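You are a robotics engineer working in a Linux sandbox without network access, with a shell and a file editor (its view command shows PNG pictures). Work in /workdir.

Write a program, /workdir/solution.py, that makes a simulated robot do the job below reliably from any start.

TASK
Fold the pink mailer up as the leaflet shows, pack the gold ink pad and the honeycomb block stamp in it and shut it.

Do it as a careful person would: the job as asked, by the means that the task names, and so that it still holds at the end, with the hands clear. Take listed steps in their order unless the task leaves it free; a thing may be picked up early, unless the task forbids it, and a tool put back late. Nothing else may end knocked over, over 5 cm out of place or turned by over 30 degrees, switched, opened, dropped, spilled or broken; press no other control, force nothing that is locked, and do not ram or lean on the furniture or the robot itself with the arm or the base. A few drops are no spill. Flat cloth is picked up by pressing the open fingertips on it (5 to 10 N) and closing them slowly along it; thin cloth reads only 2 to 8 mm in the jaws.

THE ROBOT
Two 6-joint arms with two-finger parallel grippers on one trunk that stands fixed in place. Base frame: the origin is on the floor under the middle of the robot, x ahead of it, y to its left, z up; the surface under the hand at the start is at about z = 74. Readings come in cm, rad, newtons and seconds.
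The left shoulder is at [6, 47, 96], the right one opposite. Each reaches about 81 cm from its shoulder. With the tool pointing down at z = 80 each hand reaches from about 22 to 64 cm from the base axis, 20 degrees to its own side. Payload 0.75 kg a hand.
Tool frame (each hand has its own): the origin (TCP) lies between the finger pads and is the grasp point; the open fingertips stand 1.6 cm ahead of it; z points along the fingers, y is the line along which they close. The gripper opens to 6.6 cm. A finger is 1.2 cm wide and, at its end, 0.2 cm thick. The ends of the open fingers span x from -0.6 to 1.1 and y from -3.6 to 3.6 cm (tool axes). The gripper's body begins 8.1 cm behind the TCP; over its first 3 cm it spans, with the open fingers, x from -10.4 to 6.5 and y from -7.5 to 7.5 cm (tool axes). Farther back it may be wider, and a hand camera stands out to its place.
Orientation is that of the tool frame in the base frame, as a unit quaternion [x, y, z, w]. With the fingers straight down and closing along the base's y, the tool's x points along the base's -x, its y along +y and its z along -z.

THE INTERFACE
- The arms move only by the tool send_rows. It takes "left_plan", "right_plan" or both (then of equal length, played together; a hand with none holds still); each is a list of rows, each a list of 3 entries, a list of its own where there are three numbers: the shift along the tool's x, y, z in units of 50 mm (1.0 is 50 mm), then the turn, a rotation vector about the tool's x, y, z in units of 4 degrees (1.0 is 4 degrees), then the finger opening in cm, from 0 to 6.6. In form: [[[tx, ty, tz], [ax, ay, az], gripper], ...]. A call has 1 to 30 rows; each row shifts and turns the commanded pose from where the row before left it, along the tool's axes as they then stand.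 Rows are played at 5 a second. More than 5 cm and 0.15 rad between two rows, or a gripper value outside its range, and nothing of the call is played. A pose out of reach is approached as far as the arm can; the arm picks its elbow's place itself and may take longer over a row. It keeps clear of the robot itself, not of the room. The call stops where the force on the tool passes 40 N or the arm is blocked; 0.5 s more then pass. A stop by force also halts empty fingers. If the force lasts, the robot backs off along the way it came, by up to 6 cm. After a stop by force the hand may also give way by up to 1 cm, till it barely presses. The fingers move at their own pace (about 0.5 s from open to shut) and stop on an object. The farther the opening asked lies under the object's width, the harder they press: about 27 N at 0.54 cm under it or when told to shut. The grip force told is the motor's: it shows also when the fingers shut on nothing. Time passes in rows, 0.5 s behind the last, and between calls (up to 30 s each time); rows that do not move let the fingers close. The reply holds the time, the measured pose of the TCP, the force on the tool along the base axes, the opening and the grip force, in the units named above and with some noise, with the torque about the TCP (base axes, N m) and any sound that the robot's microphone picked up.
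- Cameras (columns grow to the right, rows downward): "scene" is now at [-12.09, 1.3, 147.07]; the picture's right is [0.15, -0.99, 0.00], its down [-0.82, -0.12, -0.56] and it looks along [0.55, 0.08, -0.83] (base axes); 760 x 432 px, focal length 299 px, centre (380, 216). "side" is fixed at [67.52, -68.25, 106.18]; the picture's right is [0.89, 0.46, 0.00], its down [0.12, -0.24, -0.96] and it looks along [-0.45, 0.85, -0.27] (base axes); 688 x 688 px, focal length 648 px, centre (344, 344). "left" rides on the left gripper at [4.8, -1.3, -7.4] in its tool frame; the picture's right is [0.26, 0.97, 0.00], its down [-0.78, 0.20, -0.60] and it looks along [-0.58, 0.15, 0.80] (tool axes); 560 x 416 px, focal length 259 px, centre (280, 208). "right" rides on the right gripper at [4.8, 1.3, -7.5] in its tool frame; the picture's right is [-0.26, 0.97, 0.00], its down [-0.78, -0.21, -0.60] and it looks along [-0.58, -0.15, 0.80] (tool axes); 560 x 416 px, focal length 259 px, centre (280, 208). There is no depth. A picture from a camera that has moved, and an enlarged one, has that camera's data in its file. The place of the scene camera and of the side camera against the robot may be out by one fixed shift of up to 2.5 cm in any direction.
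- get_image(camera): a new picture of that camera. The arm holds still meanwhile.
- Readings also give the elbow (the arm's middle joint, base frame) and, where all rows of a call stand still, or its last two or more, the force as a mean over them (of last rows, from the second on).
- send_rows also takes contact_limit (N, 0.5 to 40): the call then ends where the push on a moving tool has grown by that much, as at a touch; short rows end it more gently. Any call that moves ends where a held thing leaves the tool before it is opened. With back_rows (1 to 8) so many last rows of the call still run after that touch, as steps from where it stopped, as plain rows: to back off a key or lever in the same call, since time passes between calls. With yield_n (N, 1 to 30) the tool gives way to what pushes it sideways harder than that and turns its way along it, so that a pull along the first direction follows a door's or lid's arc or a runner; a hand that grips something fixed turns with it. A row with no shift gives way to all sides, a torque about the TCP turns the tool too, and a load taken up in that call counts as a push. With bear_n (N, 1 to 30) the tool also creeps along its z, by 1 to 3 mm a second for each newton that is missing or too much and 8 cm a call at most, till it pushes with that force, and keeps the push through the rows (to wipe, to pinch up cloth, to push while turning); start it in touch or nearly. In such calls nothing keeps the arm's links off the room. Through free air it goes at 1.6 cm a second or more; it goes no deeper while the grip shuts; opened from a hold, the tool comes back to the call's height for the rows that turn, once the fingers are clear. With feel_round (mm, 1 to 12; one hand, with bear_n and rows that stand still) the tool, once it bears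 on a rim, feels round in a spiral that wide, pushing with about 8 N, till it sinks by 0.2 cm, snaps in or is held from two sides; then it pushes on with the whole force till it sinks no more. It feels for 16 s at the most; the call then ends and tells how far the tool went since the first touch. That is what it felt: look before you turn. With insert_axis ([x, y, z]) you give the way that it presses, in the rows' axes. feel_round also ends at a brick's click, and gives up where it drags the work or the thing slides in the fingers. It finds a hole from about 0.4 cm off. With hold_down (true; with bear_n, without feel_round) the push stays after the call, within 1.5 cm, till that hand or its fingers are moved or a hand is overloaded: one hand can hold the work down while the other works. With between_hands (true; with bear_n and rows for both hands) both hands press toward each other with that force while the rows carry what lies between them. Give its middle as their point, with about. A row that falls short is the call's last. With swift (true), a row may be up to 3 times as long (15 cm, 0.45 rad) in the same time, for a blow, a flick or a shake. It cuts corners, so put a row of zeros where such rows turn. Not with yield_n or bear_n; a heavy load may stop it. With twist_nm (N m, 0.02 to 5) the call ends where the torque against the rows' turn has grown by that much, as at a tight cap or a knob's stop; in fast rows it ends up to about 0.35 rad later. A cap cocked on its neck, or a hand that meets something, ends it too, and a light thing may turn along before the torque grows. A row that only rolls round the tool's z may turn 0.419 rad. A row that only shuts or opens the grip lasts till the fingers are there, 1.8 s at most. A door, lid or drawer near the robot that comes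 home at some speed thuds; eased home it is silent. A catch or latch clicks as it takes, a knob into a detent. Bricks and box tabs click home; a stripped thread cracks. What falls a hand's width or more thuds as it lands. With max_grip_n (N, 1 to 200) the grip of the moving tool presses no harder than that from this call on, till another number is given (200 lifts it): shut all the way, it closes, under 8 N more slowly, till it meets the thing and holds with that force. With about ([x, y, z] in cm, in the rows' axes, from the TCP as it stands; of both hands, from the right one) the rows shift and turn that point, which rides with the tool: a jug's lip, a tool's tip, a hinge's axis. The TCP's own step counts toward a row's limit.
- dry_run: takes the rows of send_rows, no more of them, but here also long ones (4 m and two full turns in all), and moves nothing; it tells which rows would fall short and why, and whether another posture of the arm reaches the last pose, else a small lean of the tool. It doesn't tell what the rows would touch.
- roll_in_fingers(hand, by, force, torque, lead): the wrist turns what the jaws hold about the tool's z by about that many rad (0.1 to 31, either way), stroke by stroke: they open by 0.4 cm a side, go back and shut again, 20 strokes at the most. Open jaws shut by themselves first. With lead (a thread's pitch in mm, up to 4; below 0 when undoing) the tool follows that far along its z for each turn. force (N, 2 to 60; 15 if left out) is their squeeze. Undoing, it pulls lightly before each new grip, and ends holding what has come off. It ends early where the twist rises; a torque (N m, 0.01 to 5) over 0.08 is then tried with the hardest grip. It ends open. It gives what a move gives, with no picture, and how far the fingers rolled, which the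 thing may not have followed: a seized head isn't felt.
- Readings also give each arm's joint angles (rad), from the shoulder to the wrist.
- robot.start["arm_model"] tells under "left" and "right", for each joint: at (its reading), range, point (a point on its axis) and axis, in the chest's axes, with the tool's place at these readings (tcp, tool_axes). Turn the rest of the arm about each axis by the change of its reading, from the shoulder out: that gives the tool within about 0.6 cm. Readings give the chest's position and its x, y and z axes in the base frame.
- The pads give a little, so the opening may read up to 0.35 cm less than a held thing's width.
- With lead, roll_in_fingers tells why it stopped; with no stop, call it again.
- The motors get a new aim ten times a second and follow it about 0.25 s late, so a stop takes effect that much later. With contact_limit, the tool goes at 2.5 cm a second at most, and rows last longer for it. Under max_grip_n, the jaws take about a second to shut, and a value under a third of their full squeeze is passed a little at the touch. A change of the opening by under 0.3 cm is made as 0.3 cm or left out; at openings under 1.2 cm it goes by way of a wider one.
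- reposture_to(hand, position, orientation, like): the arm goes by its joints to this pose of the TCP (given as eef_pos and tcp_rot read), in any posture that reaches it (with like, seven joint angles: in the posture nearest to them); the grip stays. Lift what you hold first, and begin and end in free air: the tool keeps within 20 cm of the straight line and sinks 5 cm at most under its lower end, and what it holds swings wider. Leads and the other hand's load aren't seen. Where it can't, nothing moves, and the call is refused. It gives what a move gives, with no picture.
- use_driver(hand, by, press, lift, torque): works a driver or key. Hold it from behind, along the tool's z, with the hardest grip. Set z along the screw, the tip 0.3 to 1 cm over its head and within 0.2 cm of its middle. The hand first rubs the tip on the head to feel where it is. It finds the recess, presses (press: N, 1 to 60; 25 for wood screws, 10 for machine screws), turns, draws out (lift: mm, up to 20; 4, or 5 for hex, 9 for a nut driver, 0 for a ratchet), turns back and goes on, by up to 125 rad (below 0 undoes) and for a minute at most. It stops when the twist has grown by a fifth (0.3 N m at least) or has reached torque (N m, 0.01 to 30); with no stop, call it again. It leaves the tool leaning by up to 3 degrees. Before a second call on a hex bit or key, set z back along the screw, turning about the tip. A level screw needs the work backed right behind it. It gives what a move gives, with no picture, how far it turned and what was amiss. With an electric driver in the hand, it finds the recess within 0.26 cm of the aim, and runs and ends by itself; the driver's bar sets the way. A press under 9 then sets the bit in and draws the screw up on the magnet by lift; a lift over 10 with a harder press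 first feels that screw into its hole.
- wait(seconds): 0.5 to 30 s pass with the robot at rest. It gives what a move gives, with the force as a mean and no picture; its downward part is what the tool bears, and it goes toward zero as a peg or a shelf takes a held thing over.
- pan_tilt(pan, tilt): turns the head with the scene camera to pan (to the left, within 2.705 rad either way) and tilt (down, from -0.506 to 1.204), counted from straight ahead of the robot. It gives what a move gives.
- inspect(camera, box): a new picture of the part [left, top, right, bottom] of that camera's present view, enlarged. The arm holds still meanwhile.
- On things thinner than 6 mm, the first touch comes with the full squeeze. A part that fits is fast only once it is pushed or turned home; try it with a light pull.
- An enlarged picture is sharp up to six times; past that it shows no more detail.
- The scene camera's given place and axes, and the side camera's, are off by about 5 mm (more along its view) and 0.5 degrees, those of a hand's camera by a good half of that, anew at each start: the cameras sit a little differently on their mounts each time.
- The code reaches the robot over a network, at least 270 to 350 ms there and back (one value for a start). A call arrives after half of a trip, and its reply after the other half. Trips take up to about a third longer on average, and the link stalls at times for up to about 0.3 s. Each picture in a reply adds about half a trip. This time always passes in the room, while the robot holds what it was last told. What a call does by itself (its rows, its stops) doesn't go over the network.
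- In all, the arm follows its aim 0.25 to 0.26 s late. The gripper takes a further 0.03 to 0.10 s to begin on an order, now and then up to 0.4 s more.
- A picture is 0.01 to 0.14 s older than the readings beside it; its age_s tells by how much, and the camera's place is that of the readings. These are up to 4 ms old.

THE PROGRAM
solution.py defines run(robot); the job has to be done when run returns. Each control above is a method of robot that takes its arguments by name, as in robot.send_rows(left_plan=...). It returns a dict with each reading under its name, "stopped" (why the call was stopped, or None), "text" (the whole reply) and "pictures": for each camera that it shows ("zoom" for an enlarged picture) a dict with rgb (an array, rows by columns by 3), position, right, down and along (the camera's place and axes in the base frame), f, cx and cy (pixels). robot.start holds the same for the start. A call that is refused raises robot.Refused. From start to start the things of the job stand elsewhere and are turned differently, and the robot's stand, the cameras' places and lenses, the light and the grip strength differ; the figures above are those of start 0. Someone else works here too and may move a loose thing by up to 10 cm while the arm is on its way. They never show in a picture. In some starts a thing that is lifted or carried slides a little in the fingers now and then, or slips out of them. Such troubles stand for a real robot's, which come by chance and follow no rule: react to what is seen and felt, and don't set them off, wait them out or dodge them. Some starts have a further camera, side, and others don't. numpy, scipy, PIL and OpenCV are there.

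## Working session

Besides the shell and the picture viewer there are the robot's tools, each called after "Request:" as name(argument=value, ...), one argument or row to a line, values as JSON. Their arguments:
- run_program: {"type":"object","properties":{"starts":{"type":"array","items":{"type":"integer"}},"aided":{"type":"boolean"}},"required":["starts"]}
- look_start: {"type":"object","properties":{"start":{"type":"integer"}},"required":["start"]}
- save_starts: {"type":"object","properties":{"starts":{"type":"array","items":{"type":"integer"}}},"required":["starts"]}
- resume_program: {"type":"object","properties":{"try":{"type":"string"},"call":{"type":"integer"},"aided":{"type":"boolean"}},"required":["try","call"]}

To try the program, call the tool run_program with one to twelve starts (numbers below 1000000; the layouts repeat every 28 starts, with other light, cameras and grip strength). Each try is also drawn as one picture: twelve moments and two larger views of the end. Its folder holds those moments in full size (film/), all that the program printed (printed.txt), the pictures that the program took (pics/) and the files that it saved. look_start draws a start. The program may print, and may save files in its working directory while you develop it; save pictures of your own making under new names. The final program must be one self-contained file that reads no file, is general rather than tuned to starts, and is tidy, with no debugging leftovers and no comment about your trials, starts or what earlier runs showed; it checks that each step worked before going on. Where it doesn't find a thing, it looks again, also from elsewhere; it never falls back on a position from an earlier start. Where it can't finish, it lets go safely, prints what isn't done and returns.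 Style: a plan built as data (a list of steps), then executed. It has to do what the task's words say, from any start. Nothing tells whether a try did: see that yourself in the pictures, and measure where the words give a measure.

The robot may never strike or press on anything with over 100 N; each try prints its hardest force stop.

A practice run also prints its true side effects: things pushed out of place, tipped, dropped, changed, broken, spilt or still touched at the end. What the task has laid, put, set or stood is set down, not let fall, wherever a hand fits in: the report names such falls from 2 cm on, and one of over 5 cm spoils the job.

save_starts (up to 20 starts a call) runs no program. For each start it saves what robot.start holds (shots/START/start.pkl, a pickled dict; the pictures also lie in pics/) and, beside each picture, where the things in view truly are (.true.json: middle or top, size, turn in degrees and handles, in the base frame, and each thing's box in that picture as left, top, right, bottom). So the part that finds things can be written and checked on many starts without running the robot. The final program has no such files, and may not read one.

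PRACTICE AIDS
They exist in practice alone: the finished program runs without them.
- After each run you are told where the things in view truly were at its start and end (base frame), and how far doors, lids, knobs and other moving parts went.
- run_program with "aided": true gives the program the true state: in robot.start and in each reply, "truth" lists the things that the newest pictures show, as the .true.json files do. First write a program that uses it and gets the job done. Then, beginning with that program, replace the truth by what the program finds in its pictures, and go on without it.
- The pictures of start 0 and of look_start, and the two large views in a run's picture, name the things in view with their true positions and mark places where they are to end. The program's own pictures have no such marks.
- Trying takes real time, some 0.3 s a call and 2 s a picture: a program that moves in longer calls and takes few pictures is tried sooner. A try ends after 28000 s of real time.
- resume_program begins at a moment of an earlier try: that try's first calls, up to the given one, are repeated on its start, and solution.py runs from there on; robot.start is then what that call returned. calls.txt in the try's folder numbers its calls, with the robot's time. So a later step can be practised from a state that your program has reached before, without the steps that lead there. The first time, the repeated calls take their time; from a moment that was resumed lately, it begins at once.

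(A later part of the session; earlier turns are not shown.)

Request:
resume_program(
  try="058_start3",
  call=521,
  aided=true,
)

```text
start 3: the program ran to its end; ended at 922 s after 85 calls; force stops 0; side effects: none; picture: runs/065_start3/film.png
truly, at the start (base frame, cm): pink mailer middle [29.5, 0.7, 74.1], turned -120.0 degrees; gold ink pad middle [39.5, 32.0, 74.9], turned 152.0 degrees; pink mailer inside top [29.8, 0.5, 74.3], turned -120.0 degrees; honeycomb block stamp middle [36.8, -35.5, 74.9], turned -96.0 degrees; pink mailer right lid wing middle [39.8, -17.2, 74.1], turned to 0.0 degrees (shut 90.0, open 0.0); pink mailer right back ear middle [31.4, -13.8, 74.1], turned to 0.0 degrees (shut 90.0, open 0.0); pink mailer lid middle [44.9, -8.1, 74.1], turned to -0.0 degrees (shut 90.0, open 0.0); pink mailer left front ear middle [27.6, 15.2, 74.1], turned to -0.0 degrees (shut 90.0, open 0.0); pink mailer left outer wall middle [35.6, 11.5, 74.1], turned to -0.0 degrees (shut 90.0, open 0.0); pink mailer left wall top middle [37.3, 14.4, 74.1], turned to 0.0 degrees (shut 90.0, open 0.0); pink mailer back wall middle [37.3, -3.7, 74.1], turned to -0.0 degrees (shut 90.0, open 0.0); pink mailer left inner wall middle [39.0, 17.3, 74.1], turned to 0.0 degrees (shut 90.0, open 0.0); pink mailer tuck flap middle [52.2, -12.3, 74.1], turned to -0.0 degrees (shut 90.0, open 0.0); pink mailer right outer wall middle [23.3, -10.1, 74.1], turned to -0.0 degrees (shut 90.0, open 0.0); pink mailer right wall top middle [21.7, -13.0, 74.1], turned to 0.0 degrees (shut 90.0, open 0.0); pink mailer right inner wall middle [20.0, -15.9, 74.1], turned to 0.0 degrees (shut 90.0, open 0.0)
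truly, at the end (base frame, cm): pink mailer middle [38.9, 2.7, 74.1], turned -90.0 degrees; gold ink pad middle [35.9, 36.7, 74.9], turned 105.0 degrees; pink mailer inside top [39.3, 2.6, 74.3], turned -90.0 degrees; honeycomb block stamp middle [36.8, -35.5, 74.9], turned -96.0 degrees; pink mailer left inner wall middle [38.9, 21.8, 74.2], turned to -0.0 degrees (shut 90.0, open 0.0); pink mailer left wall top middle [38.9, 18.4, 74.2], turned to -0.0 degrees (shut 90.0, open 0.0); pink mailer left front ear middle [34.7, 12.4, 77.6], turned to 72.6 degrees (shut 90.0, open 0.0); pink mailer left lid wing middle [49.0, 13.1, 85.3], turned to 0.0 degrees (shut 90.0, open 0.0); pink mailer left outer wall middle [38.9, 15.1, 74.2], turned to 0.6 degrees (shut 90.0, open 0.0); pink mailer right wall top middle [38.8, -10.6, 79.1], turned to 46.2 degrees (shut 90.0, open 0.0); pink mailer left back ear middle [43.5, 12.5, 77.8], turned to 69.7 degrees (shut 90.0, open 0.0); pink mailer right inner wall middle [38.8, -7.8, 80.5], turned to 64.8 degrees (shut 90.0, open 0.0); pink mailer right front ear middle [34.6, -7.0, 77.6], turned to 74.6 degrees (shut 90.0, open 0.0); pink mailer right outer wall middle [38.8, -8.7, 76.5], turned to 49.3 degrees (shut 90.0, open 0.0); pink mailer right lid wing middle [49.1, -7.8, 85.3], turned to -4.1 degrees (shut 90.0, open 0.0); pink mailer right back ear middle [43.4, -7.0, 77.8], turned to 74.6 degrees (shut 90.0, open 0.0)
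truly, parts that move: pink mailer right lid wing turns from 90 (shut) to 0 (open) degrees: 0 at the start, -4.1 to 0 on the way, -4.1 at the end; pink mailer right back ear turns from 90 (shut) to 0 (open) degrees: 0 at the start, 0 to 90 on the way, 74.6 at the end; pink mailer lid turns from 90 (shut) to 0 (open) degrees: -0 at the start, -0.9 to -0 on the way, 0 at the end; pink mailer left front ear turns from 90 (shut) to 0 (open) degrees: -0 at the start, -0 to 81.2 on the way, 72.6 at the end; pink mailer left outer wall turns from 90 (shut) to 0 (open) degrees: -0 at the start, -0 to 2 on the way, 0.6 at the end; pink mailer left wall top turns from 90 (shut) to 0 (open) degrees: 0 at the start, 0 to 0 on the way, -0 at the end; pink mailer back wall turns from 90 (shut) to 0 (open) degrees: -0 at the start, -0 to 91.5 on the way, 69.1 at the end; pink mailer left inner wall turns from 90 (shut) to 0 (open) degrees: 0 at the start, 0 to 0 on the way, -0 at the end
UNDONE: roll the right side over and lock it | repeated: [['bend the right side over', 2]]
```

```bash
cd /workdir/dev; ./s.sh 065_start3 521 | grep -v "^LOOK.*\]$" | cut -c1-170
```

```text
STEP 521 bend the right side over
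526 hold | Rbe=73 Lfe=77 B=61 Rout=41 F=71 Lbe=73 Rfe=74 | 39.4 2.3 74.1 -91 t0 l[-3.7 -2.6 0.4] e[-0.5 -0.6 -0.1] F[-2 0 26] w1.97
531 curl_side | Rtop=16 Rin=5 | 39.4 2.2 74.1 -91 t0 r[20.3 -0.6 7] e[0.1 0.1 0.3] F[5 -4 1] w2.71
533 curl_side | Rwing=-4 Rbe=89 Rout=88 Rtop=24 Rin=7 F=69 Rfe=89 | 39.4 2.2 74.1 -91 t0 r[12.7 -0.2 6.9] e[0.3 0.5 0.4] F[7 -4 3] w6.58
535 uncurl_side | Rbe=73 Rout=45 Rtop=17 Rin=5 Rfe=74 | 39.4 2.2 74.1 -90 t0 r[19.1 -0.8 13.4] e[0.2 -0.1 -0.2] F[-1 0 -4] w6.60
LOOK 540 q0.27 [39.1 2.7 -90.9] err [-0.1 0 -0] Rout=50 Rtop=9 Rin=1
NOT DONE bend the right side over
STEP 540 bend the right side over
545 hold | | 39.2 2.6 74.1 -91 t0 l[-3.6 -2.9 0.4] e[-0.4 -0.8 -0.1] F[-7 -7 27] w1.99
550 curl_side | | 39.2 2.5 74.1 -91 t0 r[19 -0.6 8.4] e[0.1 0.1 0.3] F[5 -3 1] w2.38
552 curl_side | Rbe=89 Rout=88 Rtop=24 Rin=7 Rfe=89 | 39.2 2.5 74.1 -91 t0 r[12.6 -0.1 7] e[0.2 0.6 0.5] F[7 -4 4] w6.60
554 uncurl_side | Rbe=73 Rout=46 Rtop=17 Rin=5 Rfe=74 | 39.2 2.5 74.1 -91 t0 r[19 -0.6 13.5] e[0.2 0.1 -0.1] F[-1 0 -4] w6.60
LOOK 559 q0.33 [39.1 3 -90.9] err [0 0 0.3] Rout=45 Rtop=19 Rin=2
NOT DONE bend the right side over
STEP 559 roll the right side over and lock it
564 draw_walls_upright | | 39.1 2.8 74.1 -91 t0 l[-7.4 0.5 13.2] e[0 -0.1 0.1] F[-4 -4 3] w6.60
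566 draw_walls_upright | | 39.1 2.8 74.1 -91 t0 l[-7.3 0.7 9.3] e[0.1 -0.1 0.2] F[-2 -4 4] w6.60
568 draw_walls_upright | | 39.1 2.8 74.1 -91 t0 l[-7.5 0.7 8.4] e[0 -0.1 0.4] F[-2 -4 3] w6.60
570 draw_walls_upright | Rbe=85 Lfe=81 B=90 F=83 Lbe=79 | 39.1 2.8 74.2 -91 t0 l[-7.2 0.5 5.8] e[0.2 0.4 0.6] F[-4 -4 18] w0.72
LOOK 571 q0.47 [39.1 3 -90.8] err [0 0 0.3] B=88 F=85
575 curl_side | Rout=34 | 39.1 2.8 74.1 -91 t0 r[21.6 -0.6 5.4] e[0.2 0.1 0.3] F[5 -3 2] w3.31
577 curl_side | Rbe=90 Rout=90 Rtop=84 Rin=18 Rfe=90 | 39.1 2.8 74.1 -91 t0 r[7.6 -0.3 4.9] e[0.1 0.4 0.5] F[7 -5 5] w6.60
![579] stopped in row 5 (right hand): the held thing left the tool; the commanded pose is now the measured one
581 press_tabs_home | Rtop=90 Rin=74 F=86 | 39.1 2.9 74.1 -91 t0 r[8.5 0 3.2] e[0.3 0.7 0.7] F[10 -4 8] w1.82
583 press_tabs_home | Lfe=78 Rtop=73 Rin=100 Lbe=76 | 39.1 2.9 74.1 -91 t0 r[8.7 0 3.2] e[0.2 0.7 0.9] F[-3 2 7] w1.22
585 press_tabs_home | Rtop=71 Rin=109 | 39.2 3.0 74.2 -91 t1 r[8.8 0.1 3.3] e[0.2 0.8 0.9] F[12 -6 7] w1.03
587 press_tabs_home | Rtop=62 Rin=118 | 39.2 3.0 74.1 -91 t0 r[8.7 0 3.1] e[0.1 0.7 0.7] F[-5 5 5] w0.91
589 press_tabs_home | Lout=2 Rtop=70 Rin=110 | 39.2 3.0 74.3 -91 t1 r[8.8 0 3.3] e[0.2 0.7 0.9] F[13 -6 8] w1.01
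591 press_tabs_home | Rtop=61 Rin=119 | 39.2 3.0 74.1 -91 t0 r[8.7 0.1 2.9] e[0.2 0.8 0.5] F[-8 6 2] w0.91
593 press_tabs_home | Rtop=69 Rin=111 | 39.2 3.0 74.4 -91 t1 r[8.8 0 3.3] e[0.2 0.6 0.9] F[12 -6 7] w0.98
595 press_tabs_home | Rtop=61 Rin=118 Lbe=74 | 39.2 3.0 74.1 -91 t0 r[8.7 0 2.9] e[0.1 0.7 0.5] F[-4 5 3] w0.82
597 uncurl_side | Lfe=77 Rout=87 | 39.2 2.9 74.2 -91 t1 r[18.9 -0.9 13.4] e[0.1 -0.2 -0.2] F[0 0 -5] w6.41
599 release_walls | Lfe=73 B=69 Rout=49 Rtop=46 Rin=65 F=75 Lbe=70 | 38.9 2.7 74.1 -90 t0 l[-7.1 -0.3 7.9] e[0 -0.3 -0.8] F[0 2 -6] w3.24
LOOK 606 q0.23 [38.8 2.9 -90.6] err [-0.1 0.1 0] Rout=46 Rtop=83 Rin=22 B=67 F=78 MIS Rtop 83/46 Rin 22/64
NOT DONE roll the right side over and lock it
```

```bash
cd /workdir; ls dev; wc dev/p*.py
```

```text
a1.png
a2.png
build.sh
c1.py
c2.py
c3.py
c4.py
clear.py
e1.py
e2.py
e3.py
e4.py
e5.py
fits.pkl
geom.py
hooks.py
hooks2.py
kin.py
lib0.py
m1.png
m2.png
mock.py
mont.py
p1_motion.py
p2_vision.py
p2b_shape.bak
p2b_shape.py
p2c_items.py
p3_job.bak1
p3_job.bak2
p3_job.py
p3_job_054.py
p4_plan.py
s.sh
summ.py
t1.py
t2.py
t3.py
t4.py
t5.py
t6.py
t7.py
t8.py
t9.py
v1.py
v2.py
v3.py
v4.py
v5.py
v6.py
vis0.py
x1.py
x10.py
x11.py
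x12.py
x13.py
x2.py
x3.py
x4.py
x5.py
x6.py
x7.py
x8.py
x9.py
   288   1500  13163 dev/p1_motion.py
   254   1552  12733 dev/p2_vision.py
   183   1156   9398 dev/p2b_shape.py
    47    383   2911 dev/p2c_items.py
   673   4231  35837 dev/p3_job.py
   415   2832  23441 dev/p3_job_054.py
   107    489   4680 dev/p4_plan.py
  1967  12143 102163 total
```

```bash
cd /workdir/dev; cat p3_job.py
```

```text
# ---------------------------------------------------------------- the job

HEAD_TILT = 0.95
FLAT_PLACE = Frame(27.0, 0.0, -90.0)      # the flat blank lies clear of the leaflet here
HALF_WAY = Frame(39.0, 0.0, -90.0)
WORK_PLACE = Frame(41.0, 0.0, -90.0)      # with its lid up it stands clear of the robot's deck here
ROOM = Frame(0.0, 0.0, 0.0)
CLOSING_PLACE = Frame(35.5, -1.0, -90.0)  # the right hand reaches over the open lid here
SIDES = {-1: "left", 1: "right"}
WALLS = {-1: "front", 1: "back"}
EARS = {-1: "front ear", 1: "back ear"}
GRASP = 0.7                               # height of the fingertips over the foot of a thing that they hold
LIKENESS = 0.5                            # a thing's print has to match this well

# Places for the left hand to press the bottom down, out of the right hand's way:
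# x and y, azimuth, tilt and roll of the tool, opening and force.
HOLD_AT_FRONT = (0, -3.8, 270, 5, 0, OPEN, 18)
HOLD_ASLANT = (1, -2.2, 125, 45, 180, OPEN, 13)
HOLD_AT_BACK = (1, 2.3, 90, 14, 180, OPEN, 18)
HOLD_BETWEEN_WALLS = (1.5, 0, 180, 12, 180, 4, 18)
HOLD_FOR_NUDGING = (-0.5, 0, 180, 18, 180, 3, 18)
HOLD_FOR_ROLLING = (3.2, -2, 180, 18, 180, 2, 18)

# Looks at the blank for the calibration, as the right hand takes them:
# azimuth, tilt and roll of the tool, the point looked at (mailer's frame) and the TCP's height over it.
CALIBRATION_LOOKS = [(60, 10, 0, (3, 5), 22), (90, 35, 0, (2, 4), 11), (90, 30, -90, (6, 10), 13),
                     (30, 20, 0, (4, 10), 13), (90, 30, 90, (6, 2), 14), (125, 25, 0, (4, 6), 14),
                     (90, 10, 150, (12, 5), 15), (80, 10, -130, (12, 5), 15)]


def square(centre, half):
    return ROOM.world([(centre[0] + x, centre[1] + y, 0) for x in (-half, half) for y in (-half, half)])


def clearance(blank, place):
    """How far a place lies outside the flat blank (cm)."""
    return -cv2.pointPolygonTest(np.float32(OUTLINE), tuple(blank.local((*place[:2], TABLE))[:2]), True)


class Job:
    def __init__(self, robot):
        self.robot = robot
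        self.rig = Rig(robot)
        self.overview = None              # the scene camera, not enlarged
        self.scene_error = np.zeros(6)
        self.frame = None                 # where the mailer is
        self.folds = dict.fromkeys(FLAPS, 0.0)
        self.calibrated = False
        self.lying = {}                   # where each thing was last seen
        self.clicked = set()              # the sides whose tabs were heard to click home
        self.packed = set()

    # ------------------------------------------------ moving

    def at(self, side, x, y, z, azimuth, tilt, roll=0.0, opening=0.0, finger=0, push=(0, 0, 0), nod=0.0):
        """A goal in the mailer's frame, given for its right side and mirrored for the left."""
        axes = pointing(azimuth if side > 0 else 180 - azimuth, tilt, side * roll) @ about("y", nod)
        return goal(self.frame, (side * x, y, z), axes, opening, side * finger, np.multiply(push, (side, 1, 1)))

    def rise(self, arms, height):
        paths = {}
        for arm in arms:
            aim = arm.aim()
            paths[arm] = [aim._replace(position=aim.position + UP * max(0, TABLE + height - aim.position[2]),
                                       push=np.zeros(3))]
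        self.rig.move(paths, 12, slack=np.inf)

    def park(self, arms=None, height=14):
        arms = arms or self.rig.arms
        self.rise(arms, height)
        self.rig.swing({arm: goal(ROOM, (30, -arm.side * 38, 22), pointing(arm.side * 60, 10), arm.opening)
                        for arm in arms})

    def go(self, side, goals, speed=5):
        self.rig.move({self.rig.arm(side): goals}, speed)

    def shifted(self, aim, shift):
        return aim._replace(position=aim.position + self.frame.axes @ np.asarray(shift, float))

    def let_go(self, side, opening):
        aim = self.rig.arm(side).aim()._replace(push=np.zeros(3))
        self.go(side, [aim, aim._replace(opening=opening), aim._replace(opening=opening)])

    def back_off(self):
        """Draw the hands out backward from wherever they are, the one that presses down last."""
        for arm in sorted(self.rig.arms, key=lambda arm: -arm.push[2]):
            if arm.fingertip()[2] < TABLE + 20:
                aim = Goal(*arm.pose(), min(arm.width + 1, OPEN), np.zeros(3))
                self.rig.move({arm: [aim, aim, aim._replace(position=aim.position - 9 * aim.axes[:, 2])]}, 5, slack=np.inf)

    # ------------------------------------------------ looking

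    def scene(self, corners):
        """An enlarged scene picture that holds these points: its colours and the camera as told."""
        pixels = self.corrected(self.overview).project(corners)
        size = 2 * self.overview.centre
        middle = (pixels.min(0) + pixels.max(0)) / 2
        half = min((np.ptp(pixels, axis=0) / size).max(), 1) * size / 2
        middle = np.clip(middle, half, size - half)
        box = [int(v) for v in np.r_[middle - half, middle + half]]
        picture = self.robot.inspect(camera="scene", box=box)["pictures"]["zoom"]
        return Colours(picture["rgb"]), Camera.of(picture)

    def corrected(self, told):
        return told.moved(self.scene_error, told.position)

    def hand_picture(self, arm):
        """A picture of a hand's camera once the arm is at rest: its colours, the camera as told and as it is."""
        self.rig.pause()
        picture = self.robot.get_image(camera=arm.name)["pictures"][arm.name]
        told = Camera.of(picture)
        return Colours(picture["rgb"]), told, hand_camera(arm, arm.angles, told, arm.offset, arm.mount)

    def look(self, expected=None, settled=False):
        """Find the mailer's place and folds anew. `expected` gives the flaps that were worked on."""
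        expected = expected or {}
        folds = {**self.folds, **expected}
        for side in self.clicked:
            if ("outer", side) in expected:
                folds.update(locked_side(side))
        loose = [] if settled else springy_flaps(folds)
        for _ in range(3):
            corners = self.frame.world(np.vstack([*panels(self.folds).values(), *panels(folds).values()]))
            colours, told = self.scene(np.vstack([corners + shift for shift in square((0, 0), 3) - TABLE * UP]))
            frame, found, quality = Shape(colours, self.corrected(told)).fit(self.frame, folds, list(expected), loose)
            shift, self.frame = apart(frame, self.frame), frame
            if shift < 3:
                break
        if quality < 0.03:
            raise Failed("the mailer is not clearly seen")
        self.folds = found
        return shift

    def find_blank(self):
        """Find the flat blank with the scene camera: its rough place and the view of it."""
        colours, told = self.scene(ROOM.world([(15, -45, 0), (15, 45, 0), (70, 0, 0)]))
        frame = search_blank(colours, told)
        if frame is None:
            raise Failed("the flat mailer is not to be seen")
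        colours, told = self.scene(frame.world(lifted(OUTLINE * 1.15, 0)))
        sighting = match_blank(colours, told, frame, frame.world((0, 0, 0)), np.array([1, 1, 1.5, 0.01, 0.01, 0.04]))
        if sighting is None:
            raise Failed("the mailer's outline is not clear")
        return frame, View(None, None, told, sighting)

    def view_blank_by_hand(self, arm):
        views = []
        for azimuth, tilt, roll, point, height in CALIBRATION_LOOKS:
            axes = pointing(arm.side * azimuth, tilt, arm.side * roll)
            sight = axes @ [-0.35, 0, 0.93]
            position = self.frame.world((arm.side * point[0], point[1], 0)) + sight * height / sight[2]
            position[0] = np.clip(position[0], 27, 46)
            while arm.posture(Goal(position, axes, OPEN, np.zeros(3))) is None and arm.side * position[1] > -30:
                position[1] -= 2 * arm.side
            self.rig.swing({arm: Goal(position, axes, OPEN, np.zeros(3))})
            colours, told, camera = self.hand_picture(arm)
            sighting = match_blank(colours, camera, self.frame, arm.pose()[0], np.array([1.5, 1.5, 0.7, 0.05, 0.05, 0.05]))
            if sighting is not None:
                views.append(View(arm, arm.angles, told, sighting))
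        self.park([arm])
        if len(views) < 5:
            raise Failed(f"the {arm.name} hand's camera does not show the mailer")
        return views

    def spot_item(self, item, centre, reach, floor=0.0):
        """Where the camera of a thing's hand shows it near a point, or None."""
        colours, _, camera = self.hand_picture(self.rig.arm(item.side))
        place, likeness = match_item(item, colours.rgb, camera, centre, reach, floor)
        return place if likeness > LIKENESS else None

    def find_item(self, item):
        """Find a thing on the table: with the scene camera, else with its hand's camera from above."""
        for centre in ((42, -item.side * 34), (40, 0)):
            colours, told = self.scene(square(centre, 24))
            place, likeness = match_item(item, colours.rgb, self.corrected(told), centre, 22)
            if likeness > LIKENESS:
                self.lying[item] = place
                return place
        for x, y in ((32, 32), (44, 32), (40, 48), (28, 48)):
            self.rig.swing({self.rig.arm(item.side): self.item_hand(Frame(x, -item.side * y, -90 + 60 * item.side), 0, 20, OPEN)})
            place = self.spot_item(item, (x, -item.side * y), 16)
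            if place is not None:
                self.lying[item] = place
                return place
        raise Failed(f"the {item.name} is not to be seen")

    # ------------------------------------------------ getting ready

    def calibrate_hands(self):
        """Look at the flat blank with all cameras, to learn how the arms' readings and the cameras are off."""
        self.park()
        self.robot.pan_tilt(pan=0.0, tilt=HEAD_TILT)
        self.overview = Camera.of(self.robot.get_image(camera="scene")["pictures"]["scene"])
        rough, view = self.find_blank()
        views = [view]
        self.scene_error, self.frame, _ = calibrate(self.rig.arms, views, rough)
        for arm in self.rig.arms:
            views += self.view_blank_by_hand(arm)
            self.scene_error, self.frame, rest = calibrate(self.rig.arms, views, rough)
        self.calibrated = self.look() < 0.7 and rest < 0.6

    def in_the_way(self, item):
        if item not in self.lying:
            return True
        place = self.lying[item]
        return abs(place.y) < 34 or min(clearance(blank, place) for blank in between(self.frame, FLAT_PLACE)) < 5

    def set_aside(self, item):
        self.find_item(item)
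        if self.in_the_way(item):
            places = [Frame(x, -item.side * y, -90 - 15 * item.side) for y in (37, 40, 43, 46) for x in (36, 40)]
            target = max(places, key=lambda place: min(6.5, *(clearance(blank, place)
                                                              for blank in between(self.frame, FLAT_PLACE))))
            self.move_item(item, target, self.put_on_table)

    def square_blank(self):
        """Press both hands on the flat blank and slide it square in front of the robot."""
        def hands(z, push=0):
            return {arm: goal(self.frame, (arm.side * 12, 9, z), self.frame.axes.T @ pointing(arm.side * 70, 30),
                              push=(0, 0, -push)) for arm in self.rig.arms}

        self.approach(lambda: hands(10))
        self.rig.move({arm: [hands(2)[arm], hands(0.6)[arm], hands(0.6, 7)[arm]] for arm in self.rig.arms})
        self.drag(self.rig.arms, [self.frame._replace(x=min(self.frame.x, FLAT_PLACE.x + 2)), FLAT_PLACE], False)

    # ------------------------------------------------ holding and sliding

    def approach(self, aims):
        """Bring hands over the mailer, and follow it if it has been moved meanwhile."""
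        for _ in range(3):
            self.rig.swing(aims())
            if self.look(settled=True) < 1:
                return
        raise Failed("the mailer does not stay in its place")

    def hold(self, side, x, y, azimuth, tilt, roll, opening, force):
        """Press the mailer's bottom onto the table with both fingertips."""
        def spot(z, push=0):
            return self.at(side, x, y, z, azimuth, tilt, roll, opening, push=(0, 0, -push))

        self.approach(lambda: {self.rig.arm(side): spot(12)})
        self.go(side, [spot(2), spot(CARD + 0.6 * np.sin(np.radians(tilt)), force)], 8)
        self.look(settled=True)

    def hold_side_wall(self, side):
        """Pinch a locked side wall and press it down."""
        def hand(z, opening, push=0):
            return self.at(side, 8.9, -0.7, z, 180, 0, -90, opening, push=(0, 0, -push), nod=11)

        self.approach(lambda: {self.rig.arm(side): hand(12, 3.5)})
        self.go(side, [hand(2.3, 3.5)] + [hand(2.3, 0)] * 3 + [hand(2.3, 0, 10)], 6)
        self.look(settled=True)

    def hold_front_wall(self, side):
        def hand(z, opening, push=0):
            return self.at(side, 0.6, -HALF_WIDTH + 0.1, z, 180, 15, 180, opening, push=(0, 0, -push))

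        self.approach(lambda: {self.rig.arm(side): hand(12, 3)})
        self.go(side, [hand(2.9, 3)] + [hand(2.9, 0)] * 3 + [hand(2.9, 0, 12)], 6)
        self.look(settled=True)

    def drag(self, arms, places, turning=True):
        """Take the mailer through places with the hands that press on it."""
        start, steps = self.frame, [self.frame]
        for place in places:
            steps += between(steps[-1], place)[1:]
        paths = {}
        for arm in arms:
            aim = arm.aim()
            tip = start.local(np.r_[arm.fingertip()[:2], (aim.position + TIP * aim.axes[:, 2])[2]])
            path = [goal(step, tip, (start if turning else step).axes.T @ aim.axes, aim.opening) for step in steps]
            ways = [b.position - a.position for a, b in zip(path, path[1:])]
            paths[arm] = [step._replace(push=3 * way / max(np.linalg.norm(way), 1) - 6 * UP)
                          for step, way in zip(path + path[-1:], [0 * UP] + ways + ways[-1:])]
        self.rig.follow(paths, 5)
        self.rig.move({arm: [arm.aim()._replace(position=np.r_[arm.pose()[0][:2], arm.aim().position[2]], push=-6 * UP)]
                       for arm in arms})
        self.frame = places[-1]

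    def slide(self, place, hold):
        self.hold(-1, *hold)
        self.drag([self.rig.left], [place])

    def slide_box(self, place):
        self.hold_front_wall(-1)
        self.drag([self.rig.left], [place])
        self.let_go(-1, 2)

    # ------------------------------------------------ front and back wall

    def pry(self, side, y, edge, crease):
        """Catch a flat flap's edge with one fingertip and carry it up, so that it stays a little raised."""
        def tip(x, z, tilt=8):
            return self.at(side, x, y, z, 180, tilt, 90, 5, -1)

        self.rig.swing({self.rig.arm(side): tip(edge + 2, 8)})
        self.go(side, [tip(edge + 1.4, 2), tip(edge + 0.9, -0.25)], 6)
< truncated lines 300-400 >
...reases above it folded so far."""
        axes, shift = hinged(bent_side(1, outer, bend))["inner", 1]
        return (axes @ [INNER_X + along, 0, CARD / 2 + lift] + shift)[::2]

    def side_edge_height(self, side):
        return panels(self.folds)["inner", side][1, 2]

    def raise_side(self, side):
        """Pry a side flap up, reach under it and carry it over, so that it stays half raised."""
        def tip(radius, angle, tilt):
            x, z = polar(radius, angle)
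            return self.at(side, HALF_LENGTH + x, 0, z + 0.2, 180, tilt, 90, 5, -1)

        self.hold_for_side(side)
        for _ in range(3):
            if self.side_edge_height(side) < 1.4:
                self.pry(side, 0, SIDE_END, HALF_LENGTH)
                self.look(bent_side(side, 8, 12), settled=True)
        if self.side_edge_height(side) < 1:
            raise Failed("the side flap stays flat")
        self.rig.swing({self.rig.arm(side): tip(17, 25, 40)})
        self.go(side, [tip(14.6, 4, 40), tip(13, 1.5, 42), tip(10.4, 3, 42)], 5)
        self.go(side, [tip(np.interp(angle, (0, 40, 105), (10.4, 9.9, 9.5)), angle, np.interp(angle, (40, 105), (42, 25)))
                       for angle in np.linspace(10, 105, 10)], 6)
        self.go(side, [tip(10, 85, 25), tip(11, 65, 25), tip(13, 50, 25), tip(18, 48, 25)], 8)
        if side < 0:
            self.leave_side_wall(1)

    def roll_fingers(self, side, outer, bend, tilt, lift=0.0, squeeze=0.0):
        """A hand with one fingertip on the inner wall and one outside the outer wall."""
        x, z = self.inner_wall_point(outer, bend, 4.9, -0.25)
        span = HALF_LENGTH + 0.3 + z / np.tan(np.radians(outer)) - x
        return self.at(side, x, -0.7, z + lift, 180, tilt, -90,
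                       np.clip(span / np.cos(np.radians(tilt)) - squeeze, 0, OPEN), -1, nod=11)

    def curl_side(self, side, stages):
        """Set a fingertip on a raised side's inner wall and take it through stages: outer fold, bend and the hand's tilt."""
        outer, bend = self.folds["outer", side], self.folds["top", side] + self.folds["inner", side]
        first = self.roll_fingers(side, outer - 10, max(bend - 15, 10), 8, 0, -0.8)
        self.rig.swing({self.rig.arm(side): self.shifted(first, (4.5 * side, 0, 5))})
        self.go(side, [self.shifted(first, (3 * side, 0, 0)), first], 6)
        self.go(side, [self.roll_fingers(side, stage, max(bend + (stage - outer) / 3, least), tilt, 0, -0.8)
                       for stage, least, tilt in stages], 4)

    def uncurl_side(self, side, stages):
        self.go(side, [self.roll_fingers(side, outer, bend, 8, lift, -1) for outer, bend, lift in (*stages, (35, 45, 5))], 5)

    def bend_side(self, side):
        """Crease the top of a raised side while it still leans out, clear of the ears."""
        self.hold_for_side(side)
        self.curl_side(side, ((55, 18, 10), (68, 32, 15), (66, 55, 15), (57, 78, 12), (48, 98, 10), (41, 115, 8)))
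        self.uncurl_side(side, ((42, 90, 0), (42, 65, 0), (35, 45, 0)))
        if side < 0:
            self.leave_side_wall(1)

    def ear_fingers(self, back, front, lift=0.0, force=0.0, y=0.0):
        """The left hand with the flanks of its fingers on the top edges of the left ears."""
        places = hinged({"back": back, "front": front, **{(ear, 1): self.folds[ear, -1] for ear in EARS.values()}})
        tips = np.array([places[ear, 1][0] @ [EAR_X + 4.5, end * (HALF_WIDTH + 4.85), CARD / 2] + places[ear, 1][1]
                         for end, ear in EARS.items()])
        return self.at(-1, tips[:, 0].min() - 2.5, tips[:, 1].mean() + y, tips[:, 2].max() + 0.58 + lift,
                       180, 74, 0, min(OPEN, np.ptp(tips[:, 1])), push=(0, 0, -force))

    def draw_walls_upright(self):
        """Draw the left ears together, which stands the long walls up and brings the right ears low enough to roll over."""
        y = 0.0
        for _ in range(3):
            back, front = self.folds["back"], self.folds["front"]
            self.approach(lambda: {self.rig.left: self.shifted(self.ear_fingers(back, front, 8), (-3, 0, 0))})
            self.rig.follow({self.rig.left: [self.ear_fingers(back, front, lift, 0, y) for lift in (6, 2, 1)]}, 6)
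            path = [self.ear_fingers(angle, angle, 0, 8) for angle in np.linspace(max(back, front), 94, 4)]
            self.go(-1, [self.ear_fingers(back, front, 0, 4, y), *path, path[-1]._replace(opening=0.8)], 2)
            self.look({"back": 88, "front": 88})
            if min(self.folds["back"], self.folds["front"]) >= 83:
                return
            y += np.clip(0.04 * (self.folds["front"] - self.folds["back"]), -0.4, 0.4)
            self.release_walls()
            self.look({"back": back, "front": front})
        raise Failed("the long walls do not stand upright")

    def release_walls(self):
        self.go(-1, [self.ear_fingers(88, 88, 3)], 3)
        self.rise([self.rig.left], 14)

    def roll_side(self, side):
        """Roll a bent side over its ears until the tabs click into the bottom."""
        if side > 0:
            self.draw_walls_upright()
        else:
            self.hold_side_wall(1)
        self.curl_side(side, ((55, 55, 10), (72, 65, 15), (84, 80, 18), (86, 95, 15), (86, 112, 10)))
        if self.press_tabs_home(side):
            self.clicked.add(side)
            self.leave_side_wall(side)
        else:
            self.uncurl_side(side, ((86, 150, 0), (86, 120, 0), (70, 95, 0), (50, 75, 0), (35, 55, 1)))
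        if side > 0:
            self.release_walls()
        else:
            self.leave_side_wall(1)

    def press_tabs_home(self, side):
        """Pinch a side that is rolled half over and rock it. Tells whether its tabs clicked."""
        self.rig.heard = ""
        self.go(side, [self.roll_fingers(side, *stage) for stage in (
            (86, 132, 2), (87, 145, -3, 0.3), (88, 157, -4, 0.5, 0.2), (90, 166, 2, 0.9, 0.5))], 3)
        for _ in range(3):
            for tilt in (6, -11):
                self.go(side, [self.roll_fingers(side, 90, 182, tilt, 1, 1)] * 4, 2)
            if "click" in self.rig.heard:
                break
        self.go(side, [self.roll_fingers(side, 90, 182, 0, 1, 1)], 2)
        return "click" in self.rig.heard

    # ------------------------------------------------ packing

    def item_hand(self, place, y, z, opening):
        """A hand astride a thing that lies at a place."""
        return goal(place, (0, y, z), pointing(90, 17, 180), opening)

    def grasp_way(self, item, place, target):
        """The place, turned by half turns so that the hand can carry the thing from there to the target."""
        ways = sorted((place._replace(yaw=place.yaw + turn) for turn in (-360, -180, 0, 180, 360)),
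                      key=lambda way: abs(way.yaw - target.yaw))
        for way in ways:
            if self.rig.arm(item.side).reaches([self.item_hand(way, 0, z, 0) for z in (10, GRASP)]
                                               + [self.item_hand(step, 0, 4, 0) for step in between(way, target)]):
                return way
        raise Failed(f"the {item.name} is out of reach")

    def holds(self, item):
        arm = self.rig.arm(item.side)
        return arm.opening < 1 and abs(arm.width - item.width) < 0.6

    def pick(self, item, target):
        """Grasp a thing, looking at it again on the way down. Gives the place where it lay."""
        arm, place = self.rig.arm(item.side), self.grasp_way(item, self.lying[item], target)
        self.rig.swing({arm: self.item_hand(place, 0, 10, OPEN)})
        for height in (10, 4):
            self.rig.follow({arm: [self.item_hand(place, 0.2, height, OPEN)] * 2}, 6)
            seen = self.spot_item(item, place, 6)
            if seen is None or apart(self.grasp_way(item, seen, target), place) > 4:
                raise Failed(f"the {item.name} is not where it was")
            place = self.grasp_way(item, seen, target)
        self.rig.follow({arm: [self.item_hand(place, 0.2, z, OPEN) for z in (3, 2.4, GRASP)]}, 4)
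        self.rig.move({arm: [arm.aim()._replace(opening=0)]}, 8, max_grip_n=25)
        self.rig.pause()
        if not self.holds(item):
            raise Failed(f"the {item.name} is not in the hand")
        return place

    def carry(self, item, goals, speed):
        self.rig.move({self.rig.arm(item.side): goals}, speed, carrying=True)
        if not self.holds(item):
            raise Failed(f"the {item.name} has slipped out of the hand")

    def release(self, item, place, y, floor):
        """Set a thing down, which is held `y` from its middle."""
        arm, gap = self.rig.arm(item.side), item.width + 0.6
        self.carry(item, [self.item_hand(place, y, floor + GRASP - 0.1, 0)], 4)
        self.rig.move({arm: [self.item_hand(place, y, floor + GRASP - 0.1, gap)] * 3}, 20, max_grip_n=200)
        self.go(item.side, [self.item_hand(place, y - 0.3, 3, gap), self.item_hand(place, y - 1.3, 9, gap)], 5)

    def move_item(self, item, target, put):
        """Carry a thing low over the table to a target and put it away from there."""
        place = self.pick(item, target)
        try:
            self.carry(item, [self.item_hand(step, 0.2, 4, 0) for step in between(place, target)], 10)
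            put(item, target)
        except Failed:
            if self.holds(item):
                self.rise([self.rig.arm(item.side)], 11)
                self.carry(item, [self.item_hand(target, 0.2, 9.5, 0)], 8)
                self.release(item, target, 0.2, 0)
            raise

    def put_on_table(self, item, place):
        self.release(item, place, 0.2, 0)
        self.lying[item] = self.spot_item(item, place, 4) or self.lying[item]

    def beside_box(self, item, x, y):
        return Frame(*self.frame.world((item.side * x, y, 0))[:2], self.frame.yaw)

    def put_in_box(self, item, _):
        arm = self.rig.arm(item.side)
        self.carry(item, [self.item_hand(self.beside_box(item, 19, -3), 0.2, 10, 0)], 8)
        self.rig.pause()
        tip = arm.fingertip()
        held = self.spot_item(item, tip, 3, tip[2] - TABLE - GRASP)
        if held is None:
            raise Failed(f"the {item.name} has turned in the hand")
        y = (tip[:2] - held[:2]) @ self.frame.axes[:2, 1]
        self.look(settled=True)
        slot = self.beside_box(item, item.slot, 0.3)
        self.carry(item, [self.item_hand(slot, y - 1.8, 10, 0)], 8)
        self.carry(item, [self.item_hand(slot, y - 0.5, 8, 0)], 4)
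        self.release(item, slot, y, CARD)
        seen = self.spot_item(item, slot, 3, CARD)
        self.go(item.side, [self.item_hand(self.beside_box(item, 26, -3), 0, 13, item.width + 0.6)], 12)
        if seen is not None:
            self.packed.add(item)

    def pack(self, item):
        self.find_item(item)
        self.move_item(item, self.beside_box(item, 26, -3), self.put_in_box)

    # ------------------------------------------------ lid

    def tuck_fingers(self, angle, opening, x=5.2, force=0.0):
        """The right hand with the tuck flap between its fingers, from the side."""
        axes, shift = hinged({"back": 89, "tuck": angle})["tuck"]
        return goal(self.frame, axes @ [x, TUCK_Y + 3, CARD / 2] + shift, about("x", angle) @ pointing(180, 84, 180),
                    opening, push=(0, force, 0))

    def fold_tuck(self):
        self.hold_front_wall(-1)
        self.rig.swing({self.rig.right: self.tuck_fingers(0, 4, 14)})
        self.go(1, [self.tuck_fingers(0, 4)] + [self.tuck_fingers(0, 0)] * 3, 6)
        for angles in ((15, 30, 45), (60, 75), (90, 100), (112,)):
            self.go(1, [self.tuck_fingers(angle, 0, force=1 + angle / 50) for angle in angles], 4)
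        self.go(1, [self.tuck_fingers(angle, 0) for angle in (95, 80, 62)] + [self.tuck_fingers(62, 2.5)] * 2
                + [self.tuck_fingers(62, 2.5, 15)], 6)
        self.let_go(-1, 2)

    def lid_fingers(self, lid, tuck, spare=0.0, w=3.2, tilt=17):
        """The right hand astride the lid's front crease: one fingertip on the tuck flap and one on the lid."""
        places = hinged({"back": 90, "lid": lid, "tuck": tuck})
        tip = places["tuck"][0] @ [0, TUCK_Y + w, 0] + places["tuck"][1]
        axes, shift = places["lid"]
        span = (shift - tip) @ axes[:, 2] / (np.r_[0, polar(1, tilt)] @ axes[:, 2])
        return self.at(1, *tip, 90, tilt, -90, min(span + spare, OPEN), 1)

    def backstop(self, y, z, force=0.0, x=2):
        """The left hand with the flank of its shut fingers behind the back wall."""
        return goal(self.frame, (-x, HALF_WIDTH + 0.45 + y, z), pointing(0, 65, 0) @ about("x", 19), push=(0, -force, 0))

    def wing_finger(self, side, angle, force=0.0, give=0.0):
        """A hand with its nearer fingertip on the outside of a wing and the other behind the lid."""
        x, y = polar(3.7, angle)
        y += give * np.interp(angle, (0, 20, 60, 90, 125), (0, 1.3, 1.2, 0.5, 0))
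        opening = np.interp(angle, (90, 110, 135, 150, 180), (OPEN, 5.2, 3.6, 2.5, 0))
        push = polar(force, -90 - angle)
        return self.at(side, WING_X + x, HALF_WIDTH - 0.2 - y, 12, np.interp(angle, (20, 90), (192, 180)), 72, 0,
                       opening, 1, (*push, 0))

    def fold_wing(self, side):
        self.hold_front_wall(-side)
        start = self.wing_finger(side, -25)
        self.rig.swing({self.rig.arm(side): self.shifted(start, (5 * side, -1, 0))})
        self.go(side, [start], 6)
        for angles in ((0, 10, 20), (32, 45), (58, 70), (80, 90), (100, 110), (122, 135), (150, 165)):
            self.go(side, [self.wing_finger(side, angle, min(1 + angle / 30, 5) * (angle < 130), 1) for angle in angles], 4)
        self.go(side, [self.wing_finger(side, 180)] * 4, 4)
        self.go(side, [self.wing_finger(side, angle) for angle in (160, 140, 120, 100, 80)], 5)
        self.go(side, [self.at(side, 18, 2.5, 14, 180, 72, 0, OPEN, 1)], 8)
        self.let_go(-side, 2)

    def shut_lid(self):
        self.approach(lambda: {self.rig.left: self.backstop(2, 9, x=16)})
        self.rig.follow({self.rig.left: [self.backstop(1.5, 4), self.backstop(0.6, 3.5), self.backstop(0.2, 3.5)]}, 7)
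        start = self.lid_fingers(0, 55, 4, tilt=20)
        self.rig.swing({self.rig.right: self.shifted(start, (16, 0, 3))})
        self.go(1, [self.shifted(start, (0, 0, 2.5))], 10)
        self.rig.follow({self.rig.right: [self.shifted(start, (0, 0, 1)), start] + [self.lid_fingers(*stage) for stage in (
            (5, 70, 3), (15, 86, 2), (26, 96, 1), (36, 102, 0.3), (45, 106), (53, 109), (59, 111), (65, 111), (71, 109))]}, 3)
        self.press_lid()

    def press_lid(self):
        def hand(y, z, force=0):
            return self.at(1, 0, y, z, 90, 17, -90, OPEN, -1, (0, 0, -force))

        y, z = self.frame.local(self.rig.right.fingertip(-1))[1:]
        self.go(1, [hand(y, z - 0.3, 2), hand(y - 0.4, 6.4, 10), hand(y - 0.4, 6.4, 12)], 3)
        self.go(1, [hand(y - 0.4, 9), hand(y - 0.4, 14)], 4)
```

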